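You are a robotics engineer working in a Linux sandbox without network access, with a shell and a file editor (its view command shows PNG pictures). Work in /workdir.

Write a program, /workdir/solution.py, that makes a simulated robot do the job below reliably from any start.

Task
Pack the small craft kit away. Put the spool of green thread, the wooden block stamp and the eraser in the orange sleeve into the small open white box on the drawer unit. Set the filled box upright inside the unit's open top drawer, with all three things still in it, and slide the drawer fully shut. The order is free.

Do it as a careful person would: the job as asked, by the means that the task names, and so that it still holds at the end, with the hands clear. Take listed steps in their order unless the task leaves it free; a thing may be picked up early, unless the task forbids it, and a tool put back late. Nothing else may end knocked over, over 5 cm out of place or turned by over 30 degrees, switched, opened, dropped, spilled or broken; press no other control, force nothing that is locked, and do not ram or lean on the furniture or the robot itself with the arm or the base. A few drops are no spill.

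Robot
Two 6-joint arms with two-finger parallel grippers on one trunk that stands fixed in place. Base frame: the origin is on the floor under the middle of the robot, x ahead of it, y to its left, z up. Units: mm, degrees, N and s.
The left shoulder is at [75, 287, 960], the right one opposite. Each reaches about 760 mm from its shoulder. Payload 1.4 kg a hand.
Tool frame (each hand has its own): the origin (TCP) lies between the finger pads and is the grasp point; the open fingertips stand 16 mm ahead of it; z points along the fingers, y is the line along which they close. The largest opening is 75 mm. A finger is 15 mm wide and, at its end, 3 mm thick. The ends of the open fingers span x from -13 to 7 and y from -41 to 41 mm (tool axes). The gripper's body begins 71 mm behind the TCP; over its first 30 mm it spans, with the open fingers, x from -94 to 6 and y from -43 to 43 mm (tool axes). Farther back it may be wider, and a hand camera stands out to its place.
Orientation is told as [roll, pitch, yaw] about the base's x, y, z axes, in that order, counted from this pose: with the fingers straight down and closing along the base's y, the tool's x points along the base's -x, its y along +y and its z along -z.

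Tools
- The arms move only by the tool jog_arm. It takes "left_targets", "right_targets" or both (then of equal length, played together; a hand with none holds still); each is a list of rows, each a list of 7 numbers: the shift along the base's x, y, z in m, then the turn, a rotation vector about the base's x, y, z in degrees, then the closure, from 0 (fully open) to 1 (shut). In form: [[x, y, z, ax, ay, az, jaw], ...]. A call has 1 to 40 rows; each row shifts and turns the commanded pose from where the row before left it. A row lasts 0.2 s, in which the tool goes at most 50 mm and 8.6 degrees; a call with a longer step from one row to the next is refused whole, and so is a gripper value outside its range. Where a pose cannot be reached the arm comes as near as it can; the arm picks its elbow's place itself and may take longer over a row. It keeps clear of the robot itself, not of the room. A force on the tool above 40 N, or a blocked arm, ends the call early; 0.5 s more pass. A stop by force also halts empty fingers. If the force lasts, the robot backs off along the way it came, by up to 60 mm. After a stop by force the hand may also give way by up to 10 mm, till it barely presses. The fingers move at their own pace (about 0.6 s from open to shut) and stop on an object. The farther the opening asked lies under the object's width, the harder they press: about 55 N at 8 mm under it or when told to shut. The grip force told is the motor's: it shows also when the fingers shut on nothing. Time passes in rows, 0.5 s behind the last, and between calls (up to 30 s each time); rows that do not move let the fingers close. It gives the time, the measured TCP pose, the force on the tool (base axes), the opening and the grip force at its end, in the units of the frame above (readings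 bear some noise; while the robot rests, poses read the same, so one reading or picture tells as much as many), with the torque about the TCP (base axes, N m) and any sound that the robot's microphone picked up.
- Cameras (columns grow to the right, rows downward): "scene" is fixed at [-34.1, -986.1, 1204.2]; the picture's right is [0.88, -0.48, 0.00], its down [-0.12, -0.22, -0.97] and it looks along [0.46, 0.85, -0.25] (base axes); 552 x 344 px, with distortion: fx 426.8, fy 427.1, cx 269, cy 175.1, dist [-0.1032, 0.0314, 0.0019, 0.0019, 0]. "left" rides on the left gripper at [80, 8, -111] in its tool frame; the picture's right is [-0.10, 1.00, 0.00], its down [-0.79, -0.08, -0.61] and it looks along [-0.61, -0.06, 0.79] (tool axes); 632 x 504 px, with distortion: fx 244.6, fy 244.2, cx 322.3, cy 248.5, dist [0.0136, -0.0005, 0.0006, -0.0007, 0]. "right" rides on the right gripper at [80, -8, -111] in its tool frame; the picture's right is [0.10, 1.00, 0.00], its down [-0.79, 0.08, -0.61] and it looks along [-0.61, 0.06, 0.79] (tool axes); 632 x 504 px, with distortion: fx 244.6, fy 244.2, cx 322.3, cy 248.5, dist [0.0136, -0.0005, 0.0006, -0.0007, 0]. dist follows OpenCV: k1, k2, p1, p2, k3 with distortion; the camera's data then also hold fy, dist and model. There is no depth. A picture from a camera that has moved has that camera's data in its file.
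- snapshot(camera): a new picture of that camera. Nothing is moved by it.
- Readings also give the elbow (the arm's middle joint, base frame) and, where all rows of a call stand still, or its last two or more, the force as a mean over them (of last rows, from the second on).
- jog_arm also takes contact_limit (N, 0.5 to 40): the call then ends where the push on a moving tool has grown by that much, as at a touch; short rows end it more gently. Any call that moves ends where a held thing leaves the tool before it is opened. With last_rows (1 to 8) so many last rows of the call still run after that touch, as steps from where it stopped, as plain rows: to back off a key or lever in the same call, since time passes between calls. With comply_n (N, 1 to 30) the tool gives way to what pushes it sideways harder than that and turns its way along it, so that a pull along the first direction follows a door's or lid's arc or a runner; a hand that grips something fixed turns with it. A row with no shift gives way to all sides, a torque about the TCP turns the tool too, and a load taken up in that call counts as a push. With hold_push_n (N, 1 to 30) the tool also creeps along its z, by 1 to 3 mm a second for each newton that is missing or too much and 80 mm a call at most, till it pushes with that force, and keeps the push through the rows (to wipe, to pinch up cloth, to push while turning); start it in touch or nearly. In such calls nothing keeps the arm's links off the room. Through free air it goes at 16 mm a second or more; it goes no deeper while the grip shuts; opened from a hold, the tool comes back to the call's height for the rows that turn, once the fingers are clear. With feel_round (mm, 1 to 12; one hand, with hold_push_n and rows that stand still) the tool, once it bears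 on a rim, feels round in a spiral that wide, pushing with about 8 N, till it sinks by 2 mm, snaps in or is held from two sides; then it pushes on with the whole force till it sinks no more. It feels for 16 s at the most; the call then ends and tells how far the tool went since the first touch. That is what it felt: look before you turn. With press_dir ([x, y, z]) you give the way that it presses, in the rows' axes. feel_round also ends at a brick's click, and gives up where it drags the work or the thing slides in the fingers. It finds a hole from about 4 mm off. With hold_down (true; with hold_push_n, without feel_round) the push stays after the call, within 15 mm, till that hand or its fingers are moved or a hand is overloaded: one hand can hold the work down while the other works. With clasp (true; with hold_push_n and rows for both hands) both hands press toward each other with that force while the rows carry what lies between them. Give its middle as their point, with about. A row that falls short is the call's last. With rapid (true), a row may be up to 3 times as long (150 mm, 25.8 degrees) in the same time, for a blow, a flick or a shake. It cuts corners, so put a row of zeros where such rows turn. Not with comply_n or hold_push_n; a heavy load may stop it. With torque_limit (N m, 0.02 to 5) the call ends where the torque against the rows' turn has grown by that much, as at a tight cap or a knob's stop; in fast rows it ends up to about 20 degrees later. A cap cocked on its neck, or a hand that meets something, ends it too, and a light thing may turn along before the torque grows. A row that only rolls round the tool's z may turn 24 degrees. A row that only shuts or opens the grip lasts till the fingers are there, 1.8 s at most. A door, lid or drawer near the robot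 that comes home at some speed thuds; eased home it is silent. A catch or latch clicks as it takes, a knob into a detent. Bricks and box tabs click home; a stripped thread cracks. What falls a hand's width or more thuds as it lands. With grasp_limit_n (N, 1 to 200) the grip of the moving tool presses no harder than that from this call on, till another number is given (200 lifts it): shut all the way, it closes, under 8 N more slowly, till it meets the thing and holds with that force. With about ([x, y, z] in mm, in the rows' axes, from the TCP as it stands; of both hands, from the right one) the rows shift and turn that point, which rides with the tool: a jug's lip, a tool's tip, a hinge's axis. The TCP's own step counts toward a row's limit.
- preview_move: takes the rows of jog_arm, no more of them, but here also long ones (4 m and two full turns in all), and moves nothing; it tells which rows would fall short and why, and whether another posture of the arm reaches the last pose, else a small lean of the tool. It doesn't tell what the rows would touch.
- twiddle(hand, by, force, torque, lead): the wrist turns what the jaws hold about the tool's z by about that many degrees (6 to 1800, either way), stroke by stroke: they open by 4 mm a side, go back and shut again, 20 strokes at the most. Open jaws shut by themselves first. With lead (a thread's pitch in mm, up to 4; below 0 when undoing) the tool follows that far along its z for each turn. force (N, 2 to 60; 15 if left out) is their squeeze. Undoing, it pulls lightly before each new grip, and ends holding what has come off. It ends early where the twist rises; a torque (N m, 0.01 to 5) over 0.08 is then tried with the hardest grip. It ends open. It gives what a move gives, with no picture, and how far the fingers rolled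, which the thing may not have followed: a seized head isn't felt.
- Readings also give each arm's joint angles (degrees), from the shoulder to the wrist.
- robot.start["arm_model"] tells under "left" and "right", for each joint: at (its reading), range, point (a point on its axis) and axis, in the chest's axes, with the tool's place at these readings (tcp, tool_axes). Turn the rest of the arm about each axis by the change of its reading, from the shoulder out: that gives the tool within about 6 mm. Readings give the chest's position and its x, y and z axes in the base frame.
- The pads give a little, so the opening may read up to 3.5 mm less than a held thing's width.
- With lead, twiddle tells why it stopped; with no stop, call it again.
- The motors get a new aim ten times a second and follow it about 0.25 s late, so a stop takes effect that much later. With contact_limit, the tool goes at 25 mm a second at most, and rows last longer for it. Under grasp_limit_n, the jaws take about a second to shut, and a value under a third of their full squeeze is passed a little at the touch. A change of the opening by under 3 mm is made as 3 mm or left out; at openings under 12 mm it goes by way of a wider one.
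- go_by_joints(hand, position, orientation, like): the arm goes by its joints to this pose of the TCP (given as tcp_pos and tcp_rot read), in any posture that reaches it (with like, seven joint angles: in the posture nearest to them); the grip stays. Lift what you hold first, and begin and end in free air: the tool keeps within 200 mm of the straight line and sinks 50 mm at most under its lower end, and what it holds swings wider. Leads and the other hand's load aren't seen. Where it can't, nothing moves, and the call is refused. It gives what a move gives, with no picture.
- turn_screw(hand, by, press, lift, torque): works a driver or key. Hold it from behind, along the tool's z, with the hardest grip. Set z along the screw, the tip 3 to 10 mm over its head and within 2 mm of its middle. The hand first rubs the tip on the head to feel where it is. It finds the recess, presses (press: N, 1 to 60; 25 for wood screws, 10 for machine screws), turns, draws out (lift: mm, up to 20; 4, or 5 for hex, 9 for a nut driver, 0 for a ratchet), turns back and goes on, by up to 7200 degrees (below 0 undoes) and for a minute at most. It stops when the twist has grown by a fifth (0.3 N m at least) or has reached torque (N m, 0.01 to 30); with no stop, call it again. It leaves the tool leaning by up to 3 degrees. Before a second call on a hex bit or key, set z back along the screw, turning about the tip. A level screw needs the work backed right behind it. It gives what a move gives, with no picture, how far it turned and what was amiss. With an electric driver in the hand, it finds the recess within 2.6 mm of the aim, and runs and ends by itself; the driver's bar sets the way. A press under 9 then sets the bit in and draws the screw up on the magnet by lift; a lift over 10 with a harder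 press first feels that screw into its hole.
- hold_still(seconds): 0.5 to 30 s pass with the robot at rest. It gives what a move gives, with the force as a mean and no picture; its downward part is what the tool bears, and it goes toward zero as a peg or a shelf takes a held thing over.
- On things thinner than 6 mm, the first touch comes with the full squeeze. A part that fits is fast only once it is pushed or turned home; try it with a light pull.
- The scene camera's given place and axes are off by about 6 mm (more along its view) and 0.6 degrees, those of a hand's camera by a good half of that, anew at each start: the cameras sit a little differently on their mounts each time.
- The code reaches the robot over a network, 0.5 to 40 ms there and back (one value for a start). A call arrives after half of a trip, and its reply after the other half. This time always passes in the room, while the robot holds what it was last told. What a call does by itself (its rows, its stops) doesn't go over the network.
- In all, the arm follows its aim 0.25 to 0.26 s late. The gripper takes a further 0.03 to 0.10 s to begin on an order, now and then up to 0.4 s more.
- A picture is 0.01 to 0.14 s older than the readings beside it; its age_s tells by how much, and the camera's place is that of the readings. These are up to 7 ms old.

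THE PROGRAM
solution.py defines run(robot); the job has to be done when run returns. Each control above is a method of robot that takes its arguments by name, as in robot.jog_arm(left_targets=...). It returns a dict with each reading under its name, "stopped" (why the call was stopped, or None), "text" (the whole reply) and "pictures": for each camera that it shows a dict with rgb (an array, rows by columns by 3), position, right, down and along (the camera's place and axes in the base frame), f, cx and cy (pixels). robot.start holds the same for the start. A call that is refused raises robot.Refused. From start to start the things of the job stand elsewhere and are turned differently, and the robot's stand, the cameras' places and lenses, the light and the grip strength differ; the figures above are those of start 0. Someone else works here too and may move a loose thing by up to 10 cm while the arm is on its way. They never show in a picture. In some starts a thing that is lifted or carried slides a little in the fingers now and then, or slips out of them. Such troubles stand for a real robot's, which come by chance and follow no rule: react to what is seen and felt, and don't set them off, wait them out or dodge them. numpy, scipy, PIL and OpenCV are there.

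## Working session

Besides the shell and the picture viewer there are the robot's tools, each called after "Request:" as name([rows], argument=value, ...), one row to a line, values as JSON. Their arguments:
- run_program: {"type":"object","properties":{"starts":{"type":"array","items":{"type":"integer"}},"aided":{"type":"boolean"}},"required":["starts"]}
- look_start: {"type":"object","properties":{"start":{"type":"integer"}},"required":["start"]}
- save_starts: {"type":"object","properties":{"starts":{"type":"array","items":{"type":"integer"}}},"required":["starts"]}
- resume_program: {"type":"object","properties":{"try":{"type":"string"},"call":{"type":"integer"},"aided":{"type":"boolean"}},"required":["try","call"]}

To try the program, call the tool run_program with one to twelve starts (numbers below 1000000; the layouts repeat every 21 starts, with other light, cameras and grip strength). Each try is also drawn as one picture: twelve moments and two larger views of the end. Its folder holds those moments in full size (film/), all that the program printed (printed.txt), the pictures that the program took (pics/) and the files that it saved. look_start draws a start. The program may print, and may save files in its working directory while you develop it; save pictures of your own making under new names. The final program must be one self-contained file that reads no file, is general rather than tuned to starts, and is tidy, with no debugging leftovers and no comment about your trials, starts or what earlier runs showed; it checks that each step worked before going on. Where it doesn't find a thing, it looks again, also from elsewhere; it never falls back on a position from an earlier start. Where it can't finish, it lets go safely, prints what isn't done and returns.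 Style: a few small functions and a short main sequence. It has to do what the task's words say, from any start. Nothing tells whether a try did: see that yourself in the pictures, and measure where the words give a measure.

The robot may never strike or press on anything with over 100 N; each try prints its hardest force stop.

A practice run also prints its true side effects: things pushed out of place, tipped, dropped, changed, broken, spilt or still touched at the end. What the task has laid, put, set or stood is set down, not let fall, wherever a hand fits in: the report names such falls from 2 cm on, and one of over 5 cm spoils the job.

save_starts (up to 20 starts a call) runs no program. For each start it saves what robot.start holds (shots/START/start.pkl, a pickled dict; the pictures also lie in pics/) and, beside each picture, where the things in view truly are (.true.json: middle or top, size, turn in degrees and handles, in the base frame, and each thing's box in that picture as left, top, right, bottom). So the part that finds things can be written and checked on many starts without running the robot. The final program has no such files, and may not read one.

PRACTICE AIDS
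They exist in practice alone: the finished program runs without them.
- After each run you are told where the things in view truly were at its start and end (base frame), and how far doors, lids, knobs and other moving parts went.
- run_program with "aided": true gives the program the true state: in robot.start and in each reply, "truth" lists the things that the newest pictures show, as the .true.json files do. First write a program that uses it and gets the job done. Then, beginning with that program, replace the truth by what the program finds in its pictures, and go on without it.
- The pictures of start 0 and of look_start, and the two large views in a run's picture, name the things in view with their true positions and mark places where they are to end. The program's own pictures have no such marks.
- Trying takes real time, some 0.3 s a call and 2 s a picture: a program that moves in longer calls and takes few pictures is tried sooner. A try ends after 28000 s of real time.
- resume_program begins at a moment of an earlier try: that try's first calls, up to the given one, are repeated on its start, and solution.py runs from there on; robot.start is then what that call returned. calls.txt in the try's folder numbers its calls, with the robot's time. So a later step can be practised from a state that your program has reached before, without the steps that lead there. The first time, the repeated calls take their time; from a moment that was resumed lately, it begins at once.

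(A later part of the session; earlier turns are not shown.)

```bash
cd /workdir && cat parts/p6*.py; cat debug.py; cat sm.py lg.sh
```

```text
# ---------------------------------------------------------------- handling

def take_turn(kit, arm):
    """Move the other arm out of the way, and let this one get its bearings before its first task."""
    for other in kit.arms:
        if other is not arm:
            other.park()
    kit.busy = arm
    if arm.sighted_at is None:
        arm.travel(view_of(kit, arm, np.array([130, 0, 0]), 400, 38), 15)
        kit.look(arm)


def look_at(kit, point, distance, steep):
    for arm in kit.busy, *kit.arms:
        pose = view_of(kit, arm, np.array(point), distance, steep)
        if pose is not None:
            take_turn(kit, arm)
            arm.rise()
            arm.open(75)
            arm.travel(pose, 15)
            return kit.look(arm), arm.pose @ arm.mount


def find_things(kit):
    """Look from one side after another until every thing is found."""
    views = [((130, 0, 0), 330, 38), ((200, 110, 0), 260, 40), ((200, -110, 0), 260, 40), ((60, 120, 0), 240, 25),
             ((60, -120, 0), 240, 25), ((-110, 0, DRAWER_FLOOR), 330, 5), ((300, 0, 0), 300, 50)]
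    if kit.box.pose is not None:
        views.insert(1, (kit.box.pose[:3, 3], 230, 0))
    for view in views:
        if kit.missing():
            look_at(kit, *view)
    if kit.box.pose is None:
        raise Trouble("the box is not in sight")


def home_in(kit, arm, aim, short):
    """Bring the hand to just short of the pose that aim tells, which is asked again after each look."""
    pose = aim()
    for _ in range(5):
        arm.travel(pose)
        for high in True, False:
            kit.look(arm)
            pose, last = aim(), pose
            if np.linalg.norm((pose - last)[:3, 3]) + 40 * np.linalg.norm((pose - last)[:3, 1]) > 16:
                break
            if high:
                arm.settle(arm.raised(pose), 4, 2)
                arm.lower(level(z=short) @ pose)
            arm.settle(level(z=short) @ pose, 3 if high else 2)
        else:
            return pose
    raise Trouble("the hand's aim keeps changing")


def drift(kit, thing, before):
    """The shift and turn of a thing from where it was seen before, which have to be small."""
    if thing.pose is None:
        raise Trouble(f"the {thing.name} is not where it was")
    turn = bearing((thing.pose @ inverse(before))[:3, 0])
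    if thing is kit.spool and abs(thing.pose[2, 2]) > .7:
        turn = 0
    if np.linalg.norm((thing.pose - before)[:3, 3]) > 12 or abs(turn) > 12 or abs(thing.height() - thing.height(before)) > 3:
        raise Trouble(f"the {thing.name} lies elsewhere now")
    return level(*thing.pose[:3, 3], turn) @ level(*-before[:3, 3])


def pick_up(kit, thing, grasp):
    arm, before = grasp.arm, thing.pose
    take_turn(kit, arm)
    arm.rise()
    arm.open(grasp.gap)
    home_in(kit, arm, lambda: drift(kit, thing, before) @ grasp.tool, 0)
    held = drift(kit, thing, before) @ grasp.tool @ grasp.grip
    arm.open(0)
    if not .4 * grasp.width < arm.gap < grasp.width + 5:
        arm.open(grasp.gap)
        raise Trouble(f"the fingers missed the {thing.name}")
    arm.load, arm.grip, arm.taken_at = thing, inverse(arm.pose) @ held, arm.pose
    arm.rise()


def release(kit, arm, room):
    kit.shift(arm.load, squared(arm.pose @ arm.grip))
    arm.load = None
    arm.open(arm.gap + 2 * np.clip(room, 4.5, 14))
    arm.rise()


def set_down(kit, thing, move, where):
    """Keep as near to the planned move as the grip and the places allow when they are seen afresh."""
    arm, frame = move.grasp.arm, kit.box if where is in_box else kit.unit
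    planned = inverse(frame.pose) @ move.tool

    def aim():
        nonlocal move, planned
        if arm.gap < EMPTY or frame.pose is None:
            raise Trouble(f"the {thing.name} or its place is gone")
        grasp = move.grasp._replace(grip=inverse(arm.pose) @ squared(arm.pose @ arm.grip))
        poses, merit = where(kit, thing)
        off = np.linalg.norm((poses @ inverse(grasp.grip) - frame.pose @ planned)[:, :3], axis=1)
        moves = placings(kit, thing, grasp, poses, merit - off @ (0, 12, 0, .3), 400)
        if not moves:
            raise Trouble(f"no room for the {thing.name}")
        move = max(moves, key=lambda other: other.value)
        planned = inverse(frame.pose) @ move.tool
        return move.tool

    arm.lower(level(z=2) @ home_in(kit, arm, aim, 13))
    release(kit, arm, move.clear + 1)
    kit.shift(thing, move.place)
    thing.doubt = 4
    kit.look(arm)


def carry(kit, thing, move, where):
    pick_up(kit, thing, move.grasp)
    set_down(kit, thing, move, where)


def drag(kit, thing):
    """Draw a thing that is too far away to be grasped toward the robot with the fingertips."""
    plan, before = best_drag(kit, thing), thing.pose
    if plan is None:
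        return False
    arm, pose, way = plan
    take_turn(kit, arm)
    arm.rise()
    arm.open(0)
    pose = home_in(kit, arm, lambda: level(*(drift(kit, thing, before) @ before - before)[:3, 3]) @ pose, 14)
    arm.lower(pose)
    pose = level(z=-PRESS * (thing is not kit.box)) @ pose
    arm.go([level(*way * k) @ pose for k in np.linspace(0, 1, 12)], 6)
    kit.shift(thing, level(*way) @ thing.pose)
    thing.doubt = 8
    look_at(kit, thing.pose[:3, 3], 260, 35)
    return True


def let_go(kit):
    """Put back what a hand still holds, forget where a lost thing was, and raise the hands."""
    for arm in kit.arms:
        if arm.load is not None:
            thing = arm.load
            arm.rest()
            lost = arm.gap < EMPTY
            if not lost:
                try:
                    arm.travel(arm.taken_at)
                    kit.look(arm)
                    arm.lower(arm.taken_at)
                except Trouble as trouble:
                    print("In putting back:", trouble)
                    lost = True
            release(kit, arm, 8)
            if lost:
                kit.shift(thing, None)
        arm.rise()


# ---------------------------------------------------------------- the job

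def bring_nearer(kit, thing):
    moves = all_moves(kit, thing, nearer)
    if moves and np.linalg.norm((moves[0].place - thing.pose)[:3]) > 25:
        carry(kit, thing, moves[0], nearer)
        return True
    return False


def out_of_reach(kit, thing):
    return not any(grasps(kit, arm, thing, kit.things) for arm in kit.arms)


def pack_one(kit, fetched):
    """Put one more item in the box, or else bring the box or an item to where that is easier."""
    for thing in [kit.box] + kit.loose():
        if out_of_reach(kit, thing) and drag(kit, thing):
            return
    moves = {item: all_moves(kit, item, in_box) for item in kit.loose()}
    item, move, value = next_packing(kit, moves)
    if value < -6 * len(moves) - 2:
        for thing in [kit.box] + [i for i in moves if not moves[i] or moves[i][0].value < -8]:
            if thing not in fetched and bring_nearer(kit, thing):
                fetched.append(thing)
                return
    fetched.clear()
    if item is not None:
        carry(kit, item, move, in_box)
    elif not any(drag(kit, thing) for thing in moves):
        raise Trouble("no way to pack the " + ", ".join(i.name for i in moves))


def stow_box(kit):
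    moves = all_moves(kit, kit.box, in_drawer)
    if moves:
        carry(kit, kit.box, moves[0], in_drawer)
    elif not bring_nearer(kit, kit.box) and not drag(kit, kit.box):
        raise Trouble("no way to carry the box")


def pack(kit, fetched):
    """One step toward a filled box in the drawer. Tells whether that is reached."""
    take_turn(kit, kit.busy or kit.near_arm(kit.box))
    find_things(kit)
    if not kit.loose():
        look_at(kit, kit.box.pose[:3, 3], 230, 0)
        find_things(kit)
    if kit.loose():
        pack_one(kit, fetched)
    elif not kit.stowed():
        stow_box(kit)
    else:
        return True
    return False


def shut_drawer(kit):
    """Push the drawer in as far as one pose of the hand allows. Tells whether it is then shut."""
    push, before = best_push(kit), kit.drawer.pose[0, 3]
    if push is None:
        raise Trouble("no way to push the drawer")
    arm, pose, way = push
    start = level(-PUSH_START) @ pose
    take_turn(kit, arm)
    arm.rise()
    arm.open(0)
    home_in(kit, arm, lambda: start, 0)
    arm.go([level(x) @ pose for x in np.arange(0, way - 10, 10)], 12)
    stalls = 0
    while before + way > -1 and stalls < 3 and (arm.pose - pose)[0, 3] < way + 20:
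        reached = (arm.pose - pose)[0, 3]
        arm.follow([level(reached + 12) @ pose], 4, contact_limit=20)
        stalls += (arm.pose - pose)[0, 3] < reached + 3
    front = min(before + (arm.pose - pose)[0, 3], 0)
    kit.drawer.pose = level(front)
    kit.shift(kit.box, level(front - before) @ kit.box.pose)
    arm.go([level(-25 - 12 * stalls) @ arm.pose], 15)
    view = look_at(kit, (front, 0, -22), 280, 15)
    if view is not None:
        kit.drawer.pose = level(min(-kit.find_opening(*view, np.arange(0, 340, 2)), front))
    return kit.drawer.pose[0, 3] > -7


def persist(kit, step, tries, *args):
    """Repeat a step until it tells that its aim is reached, starting afresh after any trouble."""
    for _ in range(tries):
        try:
            if step(kit, *args):
                return
        except Trouble as trouble:
            print("Starting afresh:", trouble)
            let_go(kit)
    raise Trouble("too many attempts")


def run(robot):
    kit, todo = Kit(robot), ["the filled box is not in the drawer", "the drawer is not shut"]
    try:
        kit.find_unit(robot.start["pictures"]["scene"])
        persist(kit, pack, 26, [])
        todo[:1] = [f"the {name} was not seen in the box" for name in kit.missing()]
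        persist(kit, shut_drawer, 5)
        todo.pop()
        for arm in kit.arms:
            arm.park()
    except (Trouble, robot.Refused) as trouble:
        print("Stopped:", trouble)
    print("Not done: " + "; ".join(todo) if todo else "The kit is packed away.")

# ---- dev logging
import time as _time, pickle as _pickle, traceback as _tb
np.set_printoptions(precision=1, suppress=True, linewidth=200)
_N = {'spool': 'thread spool', 'box': 'storage box', 'stamp': 'wood block stamp', 'eraser': 'eraser'}
_D = dict(n=0, truth={}, U=None, t=0, t0=_time.time(), looks=[])
_logf = open('log.txt', 'w')
def _log(*a):
    print(f'[{_D["t"]:5.0f}|{_time.time()-_D["t0"]:4.0f}]', *a, file=_logf, flush=True)
def _tl(T): return f'({T[0,3]:.0f},{T[1,3]:.0f},{T[2,3]:.0f} t{np.degrees(np.arccos(np.clip(-T[2,2],-1,1))):.0f} h{bearing(T[:3,2]-T[:3,0]):.0f})'
def _note(r):
    _D['t'] = r.get('time_s', _D['t'])
    if r.get('truth'):
        tr = r['truth']; tr = tr['things'] if isinstance(tr, dict) and 'things' in tr else tr
        _D['truth'] = {t['name']: t for t in tr} if isinstance(tr, list) else tr
        t = _D['truth'].get('top craft drawer unit drawer inside')
        if _D['U'] is None and t: _D['U'] = level(t['top'][0], t['top'][1], 780, t['yaw'] + 90) @ level(40)
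class _Rob:
    def __init__(s, r): s.r = r; s.start = r.start; s.Refused = r.Refused; s.n = 0; _note(r.start)
    def __getattr__(s, k):
        def f(**kw):
            r = getattr(s.r, k)(**kw); _note(r); s.n += 1
            if k == 'jog_arm':
                a = 'left' if 'left_targets' in kw else 'right'; rows = np.array(kw[a + '_targets'])
                _log(f'  #{s.n} jog {a[0]} n{len(rows)} d{rows[:,:3].sum(0)*1000} r{np.linalg.norm(rows[:,3:6].sum(0)):.0f} -> {np.array(r[a+"_tcp_pos"])} F{np.array(r[a+"_contact_force"])} gap {r[a+"_finger_gap"]}', r['stopped'] or '', *[l for l in r['text'].split('\n') if 'sound' in l.lower() or 'heard' in l.lower()])
            return r
        return f
def _draw(pic, eye, bodies, k=1):
    im = np.ascontiguousarray(pic.data['rgb'][..., ::-1]).copy()
    for b in bodies:
        if b.pose is None: continue
        free = pic.free; pic.free = np.ones_like(free)
        P, _, _, seen, _ = pic.view(b.shape.edges, b.pose[None], eye, screens_of(b, [o for o in bodies if o.pose is not None])); pic.free = free
        for x, y in zip(*pic.pixels(P[seen])): cv2.circle(im, (int(round(x)), int(round(y))), 1, (0, 0, 255) if b.seen or b.colour is None else (255, 0, 0), -1)
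    return im
def _state(kit):
    return dict(extra={b.name: (b.doubt, b.inside) for b in kit.things}, bodies={b.name: (None if b.pose is None else b.pose.copy()) for b in [kit.unit, kit.drawer] + kit.things}, base=kit.arms[0].base,
                arms={a.name: {k: (v.name if isinstance(v, Body) else v) for k, v in a.__dict__.items() if k != 'robot'} for a in kit.arms})
def _beliefs(kit):
    out = []
    for b in kit.things:
        s = b.name[:3] + ('+' if b.seen else '-')
        if hasattr(b, 'report'): s += '[%.0f %.0f %.0f]' % tuple(np.array(b.report) * 10); del b.report
        if b.pose is not None:
            s += '(%.0f,%.0f,%.0f y%.0f%s)' % (*b.pose[:3, 3], bearing(b.pose[:3, 0]) % 180, '' if b.pose[2, 2] > .99 else ' L%.0f' % np.degrees(np.arccos(np.clip(b.pose[2, 2], -1, 1))))
            t = _D['truth'].get(_N[b.name])
            if t and _D['U'] is not None and 'centre' in t:
                T = inverse(_D['U']) @ level(*t['centre'], t.get('yaw', 0))
                s += 'e(%.0f,%.0f,%.0f y%.0f)' % (*(b.pose - T)[:3, 3], 0 if b is kit.spool else (bearing(b.pose[:3, 0]) - bearing(T[:3, 0]) + 90) % 180 - 90)
        out.append(s)
    return ' '.join(out) + ' dr%.0f' % kit.drawer.pose[0, 3]
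_look = Kit.look
def _look2(kit, arm):
    before, st = arm.pose, _state(kit)
    pic = _look(kit, arm); _D['n'] += 1
    _log(f'LOOK {_D["n"]} {arm.name[0]} {_tl(arm.pose)} corr{step_between(before, arm.pose)}', _beliefs(kit))
    im = _draw(pic, arm.pose @ arm.mount, [kit.unit, kit.drawer] + kit.things)[::-1, ::-1].copy()
    cv2.putText(im, str(_D['n']), (5, 25), 0, .9, (0, 255, 255), 2); cv2.imwrite(f'look{_D["n"]:02d}.jpg', im)
    _pickle.dump(dict(data=pic.data, state=st, arm=arm.name, truth=_D['truth'], U=_D['U'], after=_state(kit)), open(f'look{_D["n"]:02d}.pkl', 'wb'))
    return pic
Kit.look = _look2
_carry = carry
def carry(kit, thing, move, where):
    g = move.grasp
    _log(f'CARRY {thing.name} {where.__name__} {g.arm.name} from {_tl(g.tool)} w{g.width:.0f} gap{g.gap:.0f} g{g.value:.0f} to {_tl(move.tool)} v{move.value:.0f} c{move.clear:.0f}')
    return _carry(kit, thing, move, where)
_drag = drag
def drag(kit, thing):
    _log(f'DRAG {thing.name}'); return _drag(kit, thing)
def print(*a, _p=print, **k):
    if 'file' not in k: _log('PRINT', *a)
    _p(*a, **k)
_lower = Arm.lower
def _lower2(arm, pose, *a, **k):
    try: return _lower(arm, pose, *a, **k)
    finally: _log(f' lower to {_tl(pose)} left {step_between(arm.pose, pose)}')
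Arm.lower = _lower2
_run = run
def run(robot):
    try: _run(_Rob(robot))
    except Exception:
        _log(_tb.format_exc()); raise
    finally: _log('END')
import sys,re,glob
def summary(d,full=False):
    out=[]; n=0
    for l in open(d+'/log.txt'):
        l=re.sub(r'  +',' ',l.rstrip()); body=l[l.find(']')+2:]
        if ' jog ' in l:
            m=re.search(r'gap [\d.-]+ +(\S.*)',l)
            if m and 'tool changed' not in m.group(1): out.append('!'+body.split()[0]+' '+m.group(1)[:60])
        elif body.startswith('LOOK'):
            n=body.split()[1]; bad=[]
            for name,seen,e in re.findall(r'(box|sta|era|spo)([+-])(?:\[[^]]*\])?(?:\([^)]*\)(?:e\(([^)]*)\))?|(?= ))',body[body.find(']'):]):
                if e and seen=='+':
                    v=[float(x) for x in re.findall(r'-?\d+',e)[:4]]
                    if max(map(abs,v[:3]))>9 or abs(v[3])>7: bad.append(f'{name}e({e})')
            bad+=[x+'?' for x in re.findall(r'(box|sta|era|spo)[-+](?:\[[^]]*\])? ',body)]
            c=[float(x) for x in re.search(r'corr\[([^]]*)\]',body).group(1).split()]
            if max(map(abs,c[:3]))>12: bad.append('corr%s'%c[:3])
            if bad: out.append(f'L{n}:'+','.join(bad))
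        elif body.startswith('CARRY'):
            w=body.split(); t=re.findall(r' t(\d+)',body); out.append(f'\n  {n}|{w[1][:3]}>{w[2][-3:]} {w[3][0]} t{t[0]} '+' '.join(re.findall(r' ([wgc]-?\d+)',body)))
        elif body.startswith('DRAG'): out.append(f'\n  {n}|'+body)
        elif body.startswith('PRINT'): out.append(f'<{n}|{body[6:]}>')
        elif body.startswith('lower') or body.startswith(' lower'): pass
        elif body.startswith('END'): out.append(l[:12])
        else: out.append('\n'+l[:200])
    return ' '.join(out)
if __name__=='__main__':
    for d in sorted(glob.glob(f'runs/{int(sys.argv[1]):03d}_start'+(sys.argv[2] if len(sys.argv)>2 else '*'))): print(d[5:],summary(d))
#!/bin/bash
grep -v ' jog ' /workdir/runs/$(printf %03d $1)_start$2/log.txt | sed -e 's/corr\[\([^]]*\)\]/c[\1]/; s/  */ /g' | cut -c1-${3:-260}
```

```bash
cd /workdir && python sm.py 14; ./lg.sh 14 122 230 | head -70
```

```text
014_start105 
  1|sta>rer r t25 w32 g0 c10 
  6|box>rer r t60 w3 g-9 c14 
  11|sta>box r t30 w32 g0 c7 
  16|spo>box r t45 w28 g-2 c9 
  21|era>box l t55 w22 g-2 c10 
  28|box>wer l t35 w3 g-0 c16 !#217 heard: click <40|The kit is packed away.> [ 356| 492] 
014_start106 
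  1|box>rer l t55 w3 g-2 c28 
  6|era>box l t55 w22 g-2 c10 L9:erae(-0,2,12 y-1) <10|Starting afresh: something is in the left hand's way> <11|In putting back: something is in the left hand's way> 
  12|spo>box r t60 w28 g-1 c7 
  18|sta>rer l t65 w32 g-6 c10 L22:stae(10,2,-0 y2) 
  23|era>rer l t60 w22 g-1 c10 
  28|sta>box l t40 w32 g-0 c3 
  33|era>box l t55 w22 g-1 c7 
  39|box>wer l t55 w3 g-4 c16 !#279 heard: click <48|The kit is packed away.> [ 445| 597] 
014_start112 
  1|box>rer r t60 w3 g-2 c28 
  6|sta>rer r t60 w32 g-4 c10 L10:stae(11,2,2 y-2) 
  11|era>rer l t40 w22 g-0 c10 
  17|sta>box r t60 w32 g-2 c2 
  22|spo>rer r t55 w28 g-1 c26 
  27|era>box l t60 w22 g-2 c9 
  32|box>rer r t60 w3 g-3 c10 
  37|spo>box r t50 w28 g-1 c3 
  43|box>wer r t60 w3 g-5 c8 !#288 heard: click <52|The kit is packed away.> [ 454| 623] 
014_start113 
  1|sta>box r t40 w32 g-1 c6 
  6|spo>box r t55 w28 g-1 c8 
  11|era>box r t50 w22 g-1 c10 
  17|box>wer r t45 w3 g-1 c14 !#142 heard: click <29|The kit is packed away.> [ 243| 367] 
014_start117 
  1|DRAG box 
  4|DRAG spool 
  8|box>rer l t55 w3 g-3 c22 
  13|sta>rer r t50 w32 g-1 c10 
  18|DRAG spool L19:box? L20:box? 
  21|DRAG box 
  24|era>rer r t50 w22 g-4 c10 
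  29|spo>rer r t50 w28 g-1 c10 
  34|sta>box l t50 w32 g-1 c5 
  39|box>rer l t60 w3 g-9 c14 
  44|era>rer r t65 w22 g-6 c10 L46:spo? L47:spo? L48:spo? L49:spo? 
  50|spo>box r t45 w28 g-2 c5 
  55|era>box r t50 w22 g-1 c9 
  61|box>wer l t55 w3 g-1 c15 L68:stae(-7,-1,12 y-0) !#413 heard: click <70|The kit is packed away.> [ 680| 882] 
014_start119 
  1|era>box l t25 w22 g0 c9 
  6|sta>box l t25 w32 g0 c9 
  11|spo>box l t45 w28 g-0 c8 <12|Starting afresh: the spool lies elsewhere now> 
  12|box>rer l t25 w3 g0 c27 
  17|DRAG spool 
  20|spo>box l t45 w28 g-1 c9 
  26|box>wer l t40 w3 g-1 c18 L32:erae(-26,-5,-1 y-6) L33:erae(-24,-0,-1 y-5) !#192 heard: click <47|Stopped: too many attempts> <47|Not done: the drawer is not shut> [ 482| 572] 
014_start121 L1:corr[-3.1, 12.3, 2.1] 
  1|DRAG spool 
  5|sta>rer r t30 w54 g-4 c10 
  10|spo>box r t50 w28 g-1 c9 
  15|box>rer l t35 w3 g-0 c27 
  20|sta>box r t40 w32 g-2 c6 
  25|box>rer l t40 w3 g-3 c27 
  30|era>rer l t50 w62 g-6 c10 
  35|era>box r t45 w22 g-0 c10 
  41|box>wer r t35 w3 g-2 c15 !#280 heard: click <53|The kit is packed away.> [ 476| 613] 
014_start122 L1:erae(-5,-19,0 y1) 
  1|era>rer l t45 w62 g-12 c10 <2|Starting afresh: something is in the left hand's way> 
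  2|era>rer l t45 w62 g-12 c10 <4|Starting afresh: the fingers missed the eraser> 
  4|era>rer l t45 w62 g-11 c10 <6|Starting afresh: the fingers missed the eraser> 
  6|era>rer l t45 w62 g-10 c10 <8|Starting afresh: the fingers missed the eraser> 
  8|era>rer l t45 w62 g-10 c10 <10|Starting afresh: the fingers missed the eraser> 
  10|era>rer l t45 w62 g-10 c10 <12|Starting afresh: the fingers missed the eraser> 
  12|sta>box r t40 w32 g-6 c6 L16:era? L17:era? L18:era? L19:era? L20:era? L21:era? 
  22|box>rer r t25 w3 g0 c27 
  27|spo>box r t55 w28 g-1 c5 
  32|era>box l t60 w22 g-3 c7 
  38|box>wer r t25 w3 g-1 c10 <44|Starting afresh: no way to push the drawer> <44|Starting afresh: no way to push the drawer> <44|Starting afresh: no way to push the drawer> <44|Starting afresh: no way to push the drawer> <44|Starting afresh: no way to push the drawer> <44|Stopped: too many attempts> <44|Not done: the drawer is not shut> [ 369| 508] 
[ 12| 44] LOOK 1 l (-31,97,211 t39 h-32) c[-7.7 2.9 -5.6 0.1 1.7 0. ] box+[7 6 9](66,90,22 y149)e(1,4,0 y-0) sta+[8 10 10](94,-167,14 y87)e(0,2,0 y1) era+[6 9 4](178,54,6 y71)e(-5,-19,0 y1) spo+[7 8 10](244,-76,21 y176)e(1,0,0 y0)
[ 12| 48] CARRY eraser nearer left from (173,56,15 t45 h-19) w62 gap75 g-12 to (34,-43,15 t45 h-0) v-20 c10
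[ 23| 61] LOOK 2 l (173,59,76 t45 h-20) c[ 0.6 2.5 -1.4 -0.2 -0.1 -0.4] box+[8 7 4](65,89,22 y148)e(0,3,0 y-1) sta-(94,-167,14 y87)e(0,2,0 y1) era-(178,54,6 y71)e(-5,-19,0 y1) spo+[7 9 10](244,-76,21 y177)e(1,0,0 y0) dr-240
[ 31| 66] lower to (173,56,15 t45 h-19) left [ 2.2 -4.8 -40.4 -0.6 -1.3 0.1]
[ 31| 66] PRINT Starting afresh: something is in the left hand's way
[ 32| 73] CARRY eraser nearer left from (173,56,15 t45 h-19) w62 gap75 g-12 to (34,-43,15 t45 h-0) v-20 c10
[ 36| 80] LOOK 3 l (172,59,80 t45 h-19) c[ 0.1 2.6 -1. 0.2 0.1 0.3] box+[7 6 4](64,89,22 y147)e(-1,3,0 y-2) sta-(94,-167,14 y87)e(0,2,0 y1) era-[4 3 2](178,54,6 y71)e(4,-21,0 y-11) spo+[6 9 10](243,-76,21 y177)e(-0,-0,0 y0) dr-240
[ 42| 84] lower to (173,56,15 t45 h-19) left [-1.8 -0.3 -2.8 -0.1 0.4 0. ]
[ 43| 88] LOOK 4 l (175,56,18 t45 h-19) c[ 0.2 0.2 -0.3 0.4 -0.2 -0. ] box-[0 -1 nan](64,89,22 y147)e(-1,3,0 y-2) sta-(94,-167,14 y87)e(0,2,0 y1) era-(178,54,6 y71)e(5,-21,0 y-11) spo-(243,-76,21 y177)e(-0,-0,0 y0) dr-240
[ 48| 93] PRINT Starting afresh: the fingers missed the eraser
[ 50| 101] CARRY eraser nearer left from (173,56,15 t45 h-19) w62 gap75 g-11 to (34,-43,15 t45 h-0) v-20 c10
[ 54| 110] LOOK 5 l (172,55,75 t45 h-19) c[-0.4 -3. 0.8 -0.5 0.3 -0.3] box+[8 7 4](64,90,22 y148)e(1,4,0 y-1) sta-(94,-167,14 y87)e(0,2,0 y1) era-[3 2 2](178,54,6 y71)e(22,-29,0 y-19) spo+[7 9 9](243,-75,21 y177)e(0,1,0 y0) dr-240
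[ 57| 112] lower to (173,56,15 t45 h-19) left [ 0.1 2.9 -1. -0. 0.5 0.4]
[ 59| 117] LOOK 6 l (174,56,14 t45 h-19) c[-0. -0. -1.8 0.1 0.1 0. ] box-[0 -1 nan](64,90,22 y148)e(1,4,0 y-1) sta-(94,-167,14 y87)e(0,2,0 y1) era-(178,54,6 y71)e(22,-29,0 y-19) spo-(243,-75,21 y177)e(0,1,0 y0) dr-240
[ 64| 119] PRINT Starting afresh: the fingers missed the eraser
[ 66| 124] CARRY eraser nearer left from (173,56,15 t45 h-19) w62 gap75 g-10 to (34,-43,15 t45 h-0) v-18 c10
[ 70| 129] LOOK 7 l (175,57,82 t46 h-19) c[ 0.5 2.5 0.8 0.2 -0.4 0.3] box+[8 7 4](63,90,22 y148)e(0,4,0 y-1) sta-(94,-167,14 y87)e(0,2,0 y1) era-[2 1 3](178,54,6 y71)e(22,-29,0 y-19) spo+[6 9 10](242,-75,21 y178)e(-1,1,0 y0) dr-24
[ 74| 131] lower to (173,56,15 t45 h-19) left [-1.9 -0.5 -2.7 0.1 0.4 -0.1]
[ 75| 137] LOOK 8 l (175,57,17 t45 h-19) c[-0. 1. -1.2 0.1 0.2 0.1] box-[0 -1 nan](63,90,22 y148)e(0,4,0 y-1) sta-(94,-167,14 y87)e(0,2,0 y1) era-(178,54,6 y71)e(22,-29,0 y-19) spo-(242,-75,21 y178)e(-1,1,0 y0) dr-240
[ 80| 140] PRINT Starting afresh: the fingers missed the eraser
[ 81| 147] CARRY eraser nearer left from (173,56,15 t45 h-19) w62 gap75 g-10 to (34,-43,15 t45 h-0) v-18 c10
[ 86| 155] LOOK 9 l (175,56,81 t46 h-19) c[ 0.1 0.9 0.6 -0.1 -0.1 0.1] box+[8 7 4](63,90,22 y148)e(-0,4,0 y-1) sta-(94,-167,14 y87)e(0,2,0 y1) era-[2 1 3](178,54,6 y71)e(22,-29,0 y-19) spo+[6 9 10](241,-75,21 y178)e(-2,1,0 y0) dr-
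[ 90| 157] lower to (173,56,15 t45 h-19) left [-0.5 1.1 -2.1 0.4 0. -0.1]
[ 91| 160] LOOK 10 l (174,54,16 t45 h-19) c[ 0. -0.9 -1.4 -0.3 0.1 -0.1] box-[0 -1 nan](63,90,22 y148)e(-0,4,0 y-1) sta-(94,-167,14 y87)e(0,2,0 y1) era-(178,54,6 y71)e(22,-29,0 y-19) spo-(241,-75,21 y178)e(-2,1,0 y0) dr-240
[ 96| 163] PRINT Starting afresh: the fingers missed the eraser
[ 97| 168] CARRY eraser nearer left from (173,56,15 t45 h-19) w62 gap75 g-10 to (34,-43,15 t45 h-0) v-18 c10
[ 101| 175] LOOK 11 l (173,56,82 t45 h-18) c[ 0.1 1.5 2. 0.4 -0.2 0.2] box+[8 7 4](63,90,22 y148)e(-0,4,0 y-1) sta-(94,-167,14 y87)e(0,2,0 y1) era-[1 0 3](178,54,6 y71)e(22,-29,0 y-19) spo+[6 9 10](241,-75,21 y178)e(-2,1,0 y0) dr-
[ 106| 178] lower to (173,56,15 t45 h-19) left [-0.7 1. -0.5 -0.1 0. 0. ]
[ 107| 181] LOOK 12 l (174,54,16 t45 h-19) c[-0. -0.4 -0.1 -0.4 0.2 -0.1] box-[0 -1 nan](63,90,22 y148)e(-0,4,0 y-1) sta-(94,-167,14 y87)e(0,2,0 y1) era-(178,54,6 y71)e(22,-29,0 y-19) spo-(241,-75,21 y178)e(-2,1,0 y0) dr-240
[ 112| 184] PRINT Starting afresh: the fingers missed the eraser
[ 113| 192] CARRY stamp in_box right from (92,-174,16 t40 h-65) w32 gap75 g-6 to (85,76,19 t40 h43) v-8 c6
[ 126| 208] LOOK 13 r (-36,-86,208 t37 h26) c[-3.1 -8.5 -6.4 -4.4 1.3 0.8] box+[9 8 8](67,88,22 y149)e(4,2,0 y0) sta+[9 10 10](95,-170,14 y86)e(1,-1,0 y0) era-[4 7 6](178,54,6 y71)e(22,-29,0 y-19) spo+[8 9 10](243,-76,21 y178)e(-0
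[ 135| 216] LOOK 14 r (89,-173,83 t38 h-64) c[-3.8 4.4 6.9 1.1 1.3 1.6] box-(67,88,22 y149)e(4,2,0 y0) sta+[8 10 10](95,-171,14 y86)e(1,-2,0 y-0) era-(178,54,6 y71)e(22,-29,0 y-19) spo+[7 9 3](243,-76,21 y178)e(-0,-0,0 y0) dr-240
[ 140| 219] lower to (92,-178,16 t40 h-66) left [-0.3 0.1 -1.1 -0.2 -0.1 0.3]
[ 141| 223] LOOK 15 r (92,-177,17 t40 h-66) c[-0.3 1.2 -0.3 -0.7 -0.1 0.1] box-(67,88,22 y149)e(4,2,0 y0) sta+[7 9 9](95,-172,14 y86)e(1,-3,0 y0) era-(178,54,6 y71)e(22,-29,0 y-19) spo-(243,-76,21 y178)e(-0,-0,0 y0) dr-240
[ 152| 241] LOOK 16 r (92,83,69 t41 h43) c[ 5. -4.1 -10.5 -0.3 -1.3 -1.4] box+[8 7 7](66,89,22 y150)e(3,3,0 y1) sta+[8 7 4](89,81,65 y42)e(6,5,0 y-1) era-[4 3 8] spo-(243,-76,21 y178)e(-0,-0,0 y0) dr-240
[ 157| 248] lower to (87,87,33 t41 h45) left [-0.3 0.3 -2.9 0.4 0.2 0.3]
[ 158| 253] LOOK 17 r (88,87,35 t41 h45) c[ 0.1 0.4 -0.5 0.1 -0.2 -0.2] box+[9 8 6](66,89,22 y149)e(3,3,0 y0) sta-[4 4 3](85,85,32 y44)e(6,5,-1 y-2) era- spo-(243,-76,21 y178)e(-0,-0,0 y0) dr-240
[ 160| 255] lower to (87,87,22 t41 h45) left [ 0.5 -0.5 1.4 -0.1 -0.4 -0.3]
[ 164| 261] LOOK 18 r (87,88,87 t41 h46) c[-0.1 -0. -0.1 0. 0.2 0.3] box+[8 7 7](65,91,22 y150)e(3,2,0 y0) sta+[6 9 8](82,86,17 y47)e(4,2,-0 y-0) era-[4 3 5] spo-(243,-76,21 y178)e(-0,-0,0 y0) dr-240
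[ 170| 270] LOOK 19 r (18,-54,177 t40 h25) c[-1.7 1.3 2.6 0.1 0. -0. ] box+[9 8 9](63,92,22 y149)e(1,3,0 y-1) sta+[8 9 7](80,85,17 y46)e(2,1,-0 y-1) era-[4 6 10] spo+[8 9 10](243,-77,21 y178)e(0,-1,0 y0) dr-240
[ 174| 276] LOOK 20 r (23,61,163 t30 h37) c[ 0.2 -2.4 0.8 -0.2 -0.1 0.3] box+[8 7 8](63,92,22 y150)e(1,3,0 y0) sta+[9 9 9](80,85,17 y46)e(2,1,-0 y-1) era-[4 6 6] spo+[8 9 10](244,-75,21 y178)e(1,1,0 y0) dr-240
[ 179| 281] LOOK 21 r (128,67,114 t44 h31) c[-1.7 4.6 -3.4 -0.1 0.2 -0.5] box+[8 7 4](65,90,22 y150)e(3,1,0 y0) sta+[8 9 7](80,85,17 y47)e(2,1,-0 y0) era-[4 9 8] spo+[8 9 10](244,-76,21 y179)e(1,0,0 y0) dr-240
[ 184| 287] LOOK 22 r (134,-124,134 t41 h14) c[ 0.8 0.9 1.1 0.2 -0.1 -0.1] box-[8 7 2](65,90,22 y150)e(3,1,0 y0) sta-[7 9 2](80,85,17 y47)e(2,1,-0 y0) era+[8 9 9](157,85,6 y91)e(1,2,0 y1) spo+[7 9 10](244,-77,21 y179)e(1,-1,0 y0) 
[ 184| 289] CARRY box nearer right from (8,117,35 t25 h60) w3 gap31 g0 to (16,11,35 t25 h60) v-14 c27
[ 193| 296] LOOK 23 r (8,113,80 t25 h61) c[-0.4 -7.6 2.3 -0.6 -0.3 1. ] box+[9 8 8](63,92,22 y150)e(1,3,0 y0) sta+[9 9 8](80,85,17 y47)e(2,1,-0 y-0) era-(157,85,6 y91)e(1,2,0 y1) spo-(244,-77,21 y179)e(1,-1,0 y0) dr-240
[ 196| 298] lower to (6,120,35 t25 h60) left [ 3.8 2.4 12.8 0.8 -1. 0.2]
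[ 199| 304] LOOK 24 r (3,121,36 t25 h61) c[-0.9 1.4 0.1 -0.1 0. 0.2] box+[9 8 7](63,92,22 y150)e(1,3,0 y0) sta+[7 9 7](80,85,17 y47)e(2,1,-0 y0) era-(157,85,6 y91)e(1,2,0 y1) spo-(244,-77,21 y179)e(1,-1,0 y0) dr-240
[ 207| 316] LOOK 25 r (19,10,98 t24 h61) c[-0.4 -0.9 1.7 -0.1 0.5 -0. ] box+[9 8 6](76,-18,89 y149)e(3,-0,2 y-1) sta+(92,-26,83 y47)e(3,-3,2 y-0) era-(157,85,6 y91)e(1,2,0 y1) spo-(244,-77,21 y179)e(1,-1,0 y0) dr-240
[ 210| 320] lower to (16,11,44 t24 h61) left [ 0.4 1.2 1.5 0.5 -0.3 0.1]
[ 212| 324] LOOK 26 r (15,10,43 t23 h61) c[-0. -0.5 0.3 0.3 -0.1 0.2] box+[9 8 6](73,-19,34 y150)e(3,-1,2 y-0) sta+(89,-26,28 y47)e(3,-3,1 y-1) era-(157,85,6 y91)e(1,2,0 y1) spo-(244,-77,21 y179)e(1,-1,0 y0) dr-240
[ 215| 329] lower to (15,11,33 t23 h61) left [-0.8 -2.1 -1.1 0. 0.4 0. ]
[ 218| 336] LOOK 27 r (19,12,91 t24 h61) c[ 1.1 -1.4 -1.2 0.3 -0.1 -0.1] box+[9 8 8](74,-15,22 y150)e(1,1,0 y0) sta+[9 10 9](91,-22,17 y47)e(2,-0,-0 y0) era+[7 9 8](158,84,6 y90)e(2,1,0 y0) spo+[7 9 4](243,-77,21 y179)e(-0,-1,0 y0
[ 218| 337] CARRY spool in_box right from (238,-81,30 t55 h42) w28 gap56 g-1 to (58,14,33 t55 h73) v-4 c5
[ 226| 346] LOOK 28 r (239,-72,72 t56 h40) c[-0.5 9.7 -6.3 0.1 0. -1.9] box-(74,-15,22 y150)e(1,1,0 y0) sta-(91,-22,17 y47)e(2,-0,-0 y0) era+[8 7 3](155,85,6 y91)e(-1,2,0 y1) spo+[8 9 10](245,-77,21 y179)e(2,-1,0 y0) dr-239
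[ 231| 349] lower to (241,-81,30 t55 h42) left [ 0.2 0.2 2.8 -0.1 -0.3 -0.1]
[ 232| 352] LOOK 29 r (240,-80,25 t55 h42) c[-0.7 0.5 -1.7 -0. -0.1 -0. ] box-(74,-15,22 y150)e(1,1,0 y0) sta-(91,-22,17 y47)e(2,-0,-0 y0) era+[7 6 5](156,85,6 y89)e(0,2,0 y-1) spo+[7 10 10](246,-76,21 y179)e(3,-0,0 y0) dr-239
[ 244| 368] LOOK 30 r (64,12,89 t57 h74) c[ 3.2 -2. 2.1 0.2 -0.6 -0.1] box+[9 8 7](74,-15,22 y150)e(1,1,0 y-0) sta+[7 9 6](91,-22,17 y47)e(2,0,-0 y0) era-(156,85,6 y89)e(0,2,0 y-1) spo+[8 10 6](65,19,86 y30)e(1,1,1 y0) dr-239
[ 247| 371] lower to (59,13,47 t57 h74) left [-0.2 -0.2 -1.3 0.1 0.2 -0.1]
[ 248| 376] LOOK 31 r (58,13,48 t57 h74) c[-0.4 -0.1 -0.4 0.1 -0.1 -0.1] box+[8 7 6](74,-15,22 y150)e(1,1,0 y0) sta-(91,-21,17 y48)e(2,1,-0 y1) era-(156,85,6 y89)e(0,2,0 y-1) spo-[2 4 5](60,21,44 y30)e(-1,4,0 y0) dr-239
[ 250| 379] lower to (58,13,36 t57 h75) left [ 0.7 1.1 1.3 0. -0.4 0.4]
[ 254| 384] LOOK 32 r (57,12,96 t58 h75) c[ 1.1 -0.1 0. 0.2 0.1 0.1] box+[9 8 6](75,-17,22 y150)e(2,-1,0 y-0) sta+[9 9 7](91,-22,17 y48)e(2,0,-0 y1) era-(156,85,6 y89)e(0,2,0 y-1) spo+[7 9 10](59,21,24 y30)e(1,-0,-1 y0) dr-239
[ 254| 385] CARRY eraser in_box left from (155,91,13 t60 h-77) w22 gap61 g-3 to (82,-27,43 t60 h18) v-8 c7
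[ 272| 398] LOOK 33 l (157,87,96 t60 h-76) c[ 0. -2.4 4.8 0.2 0.5 0.1] box+[7 6 8](73,-17,22 y150)e(0,-1,0 y-0) sta-(89,-22,17 y48)e(-0,0,-0 y1) era+[7 9 10](157,87,6 y91)e(1,4,0 y1) spo+[7 9 4](57,20,24 y29)e(-1,-1,-1 y0) dr-239
[ 278| 403] lower to (155,93,13 t60 h-75) left [-0.3 1.2 -0.7 0.1 -0.1 0. ]
[ 279| 407] LOOK 34 l (155,92,14 t60 h-75) c[ 0. -0. 0.2 0. 0. -0. ] box-(73,-17,22 y150)e(0,-1,0 y-0) sta-(89,-22,17 y48)e(-0,0,-0 y1) era-[3 2 5](157,87,6 y91)e(1,4,0 y1) spo-(57,20,24 y29)e(-1,-1,-1 y0) dr-239
[ 289| 422] LOOK 35 l (87,-26,92 t60 h18) c[ 3.7 -1.3 -5.3 0.3 -0.8 0.3] box+[8 7 7](72,-17,22 y150)e(-1,-1,0 y0) sta+[8 9 7](89,-21,17 y47)e(0,1,-0 y-0) era+[6 5 7](91,-26,83 y17)e(-4,-3,-0 y-1) spo+[7 9 8](56,21,24 y30)e(-2,-0,-
[ 294| 427] lower to (83,-24,58 t60 h17) left [-0.1 -1.7 1.2 -0.3 -0.3 -0. ]
[ 295| 431] LOOK 36 l (81,-24,55 t60 h17) c[-1.4 -1.4 -1.2 0.1 -0.1 0. ] box+[7 6 8](73,-15,22 y151)e(-0,1,0 y1) sta-(90,-19,17 y48)e(1,3,-0 y1) era+[6 5 5](88,-26,51 y15)e(-2,-6,4 y-2) spo-(56,23,24 y30)e(-2,2,-1 y0) dr-239
[ 298| 435] lower to (81,-20,43 t60 h19) left [-1.7 -0.6 -2.1 0.2 0.1 -0.1]
```

```bash
cd /workdir; cat /tmp/push.py; cat /tmp/lay.py; python /tmp/lay.py; cat sim_plan.py; cat rp.py m.py
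```

```text
import sys; sys.path.insert(0,'/workdir')
from sim_plan import *
for s in 0,1,2,3,7,8,9,14,15:
    k=true_kit(s); print(s,end=' '); t=time.time()
    for i in range(3):
        p=best_push(k)
        if p is None: print('NOPUSH',end=''); break
        a,T,w=p
        print(f'push[{a.name[0]} t{tl(T)} h{bearing(T[:3,2]):.0f} y{T[1,3]:.0f} {w:.0f} q{a.joints(a.reading_for(T))[0].round()}]',end=' '); k.drawer.pose=level(w)@k.drawer.pose
        if k.drawer.pose[0,3]>-1: break
    print('%.1f'%(time.time()-t))
for s,n in (3,'spool'),(12,'spool'),(12,'box'),(11,'spool'),(16,'spool'),(3,'stamp'),(4,'eraser'):
    k=true_kit(s); b=getattr(k,n); p=best_drag(k,b)
    if p: a,T,w=p; print(s,n,a.name,tl(T),(moved(T,np.array([[0,0,16.]]))[0]-b.pose[:3,3])@(-w/65),a.joints(a.reading_for(T)))
    else: print(s,n,None)
from dv import *
from sim_plan import true_kit
for s in range(21):
    k=true_kit(s); U=inverse(k.arms[0].base)
    print(s,'unit %.0f %.0f yaw %.0f'%(U[0,3],U[1,3],yaw_of(U)),'feet',[np.round(a.foot[:2]).astype(int).tolist() for a in k.arms],' | '.join('%s %.0f,%.0f y%.0f r%.0f'%(b.name[:3],*b.pose[:2,3],yaw_of(b.pose)%180,min(np.hypot(*(a.foot[:2]-b.pose[:2,3])) for a in k.arms)) for b in k.things))
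0 unit 531 -30 yaw 0 feet [[-471, 330], [-471, -270]] box 202,29 y15 r736 | sta 31,-27 y167 r558 | era 177,155 y137 r671 | spo 168,-84 y179 r666
1 unit 581 20 yaw 0 feet [[-521, 280], [-521, -320]] box 127,-6 y173 r708 | sta 31,-130 y28 r584 | era 115,148 y136 r650 | spo 103,-148 y43 r647
2 unit 467 354 yaw 45 feet [[-326, 250], [-751, -175]] box 145,59 y55 r508 | sta 30,-97 y109 r497 | era 194,177 y157 r525 | spo 258,-99 y73 r681
3 unit 531 20 yaw 0 feet [[-471, 280], [-471, -320]] box 73,-27 y99 r618 | sta 204,-147 y24 r697 | era 136,124 y123 r627 | spo 273,-123 y154 r770
4 unit 581 -30 yaw 0 feet [[-521, 330], [-521, -270]] box 97,11 y43 r679 | sta 35,-147 y100 r569 | era 149,126 y169 r700 | spo 128,-146 y94 r661
5 unit 467 354 yaw 45 feet [[-326, 250], [-751, -175]] box 220,-9 y165 r604 | sta 89,-160 y112 r583 | era 196,116 y176 r539 | spo 41,-64 y77 r483
6 unit 467 354 yaw 45 feet [[-326, 250], [-751, -175]] box 121,66 y171 r483 | sta 84,-141 y44 r566 | era 104,152 y3 r441 | spo 263,-42 y20 r658
7 unit 631 -30 yaw 0 feet [[-571, 330], [-571, -270]] box 76,-18 y174 r694 | sta 103,-118 y160 r691 | era 52,188 y4 r639 | spo 103,-188 y7 r679
8 unit 481 -30 yaw 0 feet [[-421, 330], [-421, -270]] box 156,3 y17 r638 | sta 19,-14 y89 r509 | era 71,162 y48 r520 | spo 250,-151 y126 r681
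9 unit 531 -80 yaw 0 feet [[-471, 380], [-471, -220]] box 184,35 y158 r703 | sta 35,-173 y32 r508 | era 87,152 y15 r603 | spo 143,-162 y87 r617
10 unit 467 354 yaw 45 feet [[-326, 250], [-751, -175]] box 65,127 y97 r411 | sta 51,-173 y117 r567 | era 185,133 y29 r524 | spo 250,-126 y57 r688
11 unit 531 -30 yaw 0 feet [[-471, 330], [-471, -270]] box 78,-42 y108 r594 | sta 110,-163 y174 r591 | era 158,118 y175 r664 | spo 202,-4 y111 r724
12 unit 581 -30 yaw 0 feet [[-521, 330], [-521, -270]] box 204,82 y139 r766 | sta 25,-116 y150 r567 | era 50,90 y61 r619 | spo 185,-44 y90 r741
13 unit 531 -80 yaw 0 feet [[-471, 380], [-471, -220]] box 149,-33 y172 r648 | sta 68,-155 y8 r543 | era 141,135 y59 r659 | spo 221,-142 y3 r696
14 unit 432 248 yaw 45 feet [[-227, 300], [-651, -124]] box 116,-8 y115 r461 | sta 23,-141 y40 r506 | era 193,132 y66 r452 | spo 253,-102 y81 r625
15 unit 396 425 yaw 45 feet [[-326, 149], [-751, -275]] box 37,80 y92 r370 | sta 35,-151 y55 r470 | era 170,49 y76 r506 | spo 238,-29 y17 r592
16 unit 531 20 yaw 0 feet [[-471, 280], [-471, -320]] box 57,26 y89 r586 | sta 95,-132 y109 r596 | era 153,62 y80 r661 | spo 202,-56 y108 r723
17 unit 481 -30 yaw 0 feet [[-421, 330], [-421, -270]] box 65,86 y149 r544 | sta 94,-169 y86 r525 | era 183,73 y70 r656 | spo 243,-76 y164 r692
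18 unit 481 -30 yaw 0 feet [[-421, 330], [-421, -270]] box 161,25 y178 r652 | sta 66,-104 y106 r515 | era 87,144 y101 r541 | spo 185,-64 y146 r640
19 unit 467 354 yaw 45 feet [[-326, 250], [-751, -175]] box 218,25 y83 r589 | sta 70,3 y153 r467 | era 88,135 y117 r430 | spo 168,-107 y94 r610
20 unit 481 -30 yaw 0 feet [[-421, 330], [-421, -270]] box 207,4 y166 r685 | sta 27,-112 y101 r475 | era 90,108 y118 r557 | spo 259,-151 y84 r690
from dv import *
import sys, core
class R: pass
def true_kit(s):
    r=R(); r.start=start(s); th=truth(s); U=true_unit(th); k=Kit(r); base=inverse(U)
    k.arms=[Arm(r,n,base) for n in('left','right')]
    k.room=[Body("robot", Shape(1, [(-200, -430, 0), (164, 430, 922)]), base),Body("desk and wall", Shape(1, [(-300, -900, -780), (600, -215, -15)],[(-300, -900, -780), (600, -275, 120)],[(-400, 400, -780), (600, 900, 900)]), np.eye(4))]
    k.drawer.pose=level(-240)
    for b in k.things:
        b.pose=true_pose(th,b.name,U); b.pose[2,3]=b.size[2]/2
    return k
def tl(T): return int(round(np.degrees(np.arccos(-T[2,2]))))
OUT=[]
def do(k,b,m,where):
    tag=where.__name__[-6:]; g=m.grasp; pose=m.place; fl=pose[2,3]-b.height(pose)/2; drop=(m.tool@g.grip-pose)[2,3]
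    loc=(inverse(k.box.pose)@pose)[:2,3] if where is in_box else pose[:2,3]
    OUT.append(f'{b.name[:3]}>{tag[-3:]}[{g.arm.name[0]}{tl(g.tool)} w{g.width:.0f} g{g.value:.0f} c{m.clear:.0f}'+(f' +{drop:.0f}' if drop>1 else '')+(' st' if where is in_box and fl>8 else '')+f' {loc[0]:.0f},{loc[1]:.0f}]')
    k.shift(b,pose)
def dr(k,b):
    p=best_drag(k,b)
    if p is None: return False
    OUT.append('DRAG-'+b.name[:3]); k.shift(b,level(*p[2])@b.pose); return True
core.carry=do; core.drag=dr; core.take_turn=core.look_at=lambda *a:None
def simulate(k):
    OUT.clear(); f=[]
    try:
        for i in range(20):
            if core.pack(k,f): break
        else: OUT.append('LOOP')
    except Trouble as t: OUT.append('FAIL '+str(t))
    return ' '.join(OUT)
if __name__=='__main__':
  for s in [int(a) for a in sys.argv[1:]] or range(21):
    t=time.time(); print(s,simulate(true_kit(s)),f'{time.time()-t:.0f}s',flush=True)
from dv import *
class R: pass
def load(f,after=False):
    d=pickle.load(open(f,'rb')); st=d['after' if after else 'state']
    r=R(); r.start=start(0); r.snapshot=lambda camera:{'pictures':{camera:d['data']}}
    k=Kit(r); base=st['base']; k.arms=[Arm(r,n,base) for n in('left','right')]
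    k.room=[Body("robot", Shape(1, [(-200, -430, 0), (164, 430, 922)]), base),Body("desk and wall", Shape(1, [(-300, -900, -780), (600, -215, -15)],[(-300, -900, -780), (600, -275, 120)],[(-400, 400, -780), (600, 900, 900)]), np.eye(4))]
    for n,p in st['bodies'].items(): getattr(k,n).pose=p
    for b in k.things:
        if 'extra' in st: b.doubt,b.inside=st['extra'][b.name]
        else: k.shift(b,b.pose); b.doubt=2.5
    for a in k.arms:
        a.__dict__.update(st['arms'][a.name])
        if 'sighted' in st['arms'][a.name]: a.sighted_at=level(z=100)@a.reading if a.sighted else None
        if a.load: a.load=getattr(k,a.load)
    for a in k.arms: a.rest=lambda:None
    arm=[a for a in k.arms if a.name==d['arm']][0]; k.busy=arm
    if not after and arm.mount is None: pass
    return k,arm,d
def tpose(d,n):
    t=d['truth'].get(NAMES[n])
    return None if not t or d['U'] is None else inverse(d['U'])@level(*t['centre'],t['yaw'])
def lk(run,s,n): return f'runs/{run:03d}_start{s}/look{n:02d}.pkl'

def beliefs(k,d):
    out=[]
    for b in k.things:
        s=b.name[:3]+('+' if b.seen else '-')
        if hasattr(b,'report'): s+='[%.0f %.0f %.0f]'%tuple(np.array(b.report)*10); del b.report
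        T=tpose(d,b.name)
        if b.pose is None: s+='None'
        elif T is not None: s+='e(%.0f,%.0f,%.0f y%.0f%s)'%(*(b.pose-T)[:3,3],0 if b is k.spool else (yaw_of(b.pose)-yaw_of(T)+90)%180-90,'' if b.pose[2,2]>.99 else ' L%.0f'%np.degrees(np.arccos(b.pose[2,2])))
        out.append(s)
    return ' '.join(out)
def replay(f,draw=False):
    k,arm,d=load(f); before=arm.pose; t=time.time(); pic=k.look(arm)
    print(f[5:-4],'%.1fs'%(time.time()-t),np.round(step_between(before,arm.pose),1),beliefs(k,d),'dr%.0f'%k.drawer.pose[0,3],flush=True)
    return show(pic,arm.pose@arm.mount,k.placed())[::-1,::-1] if draw else None
if __name__=='__main__':
    import sys
    ims=[replay(lk(int(sys.argv[1]),sys.argv[2],int(n)),True) for n in sys.argv[3:]]
    c=2 if len(ims)<=4 else 3
    while len(ims)%c: ims.append(ims[0]*0)
    im=np.vstack([np.hstack(ims[i:i+c]) for i in range(0,len(ims),c)])
    cv2.imwrite('viz/a.png',im if c==2 else cv2.resize(im,None,fx=.75,fy=.75,interpolation=cv2.INTER_AREA))
import sys,glob,cv2,numpy as np
d=f"/workdir/runs/{int(sys.argv[1]):03d}_start{sys.argv[2]}"
ims=[cv2.imread(f'{d}/look{int(n):02d}.jpg') for n in sys.argv[3:]]
c=2 if len(ims)<=4 else 3
while len(ims)%c: ims.append(ims[0]*0)
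im=np.vstack([np.hstack(ims[i:i+c]) for i in range(0,len(ims),c)])
if c==3: im=cv2.resize(im,None,fx=.75,fy=.75,interpolation=cv2.INTER_AREA)
cv2.imwrite('/workdir/viz/a.png',im)
```

```bash
cd /workdir && python m.py 14 122 1 2 3 4 5 13
```

```text
(no output)
```

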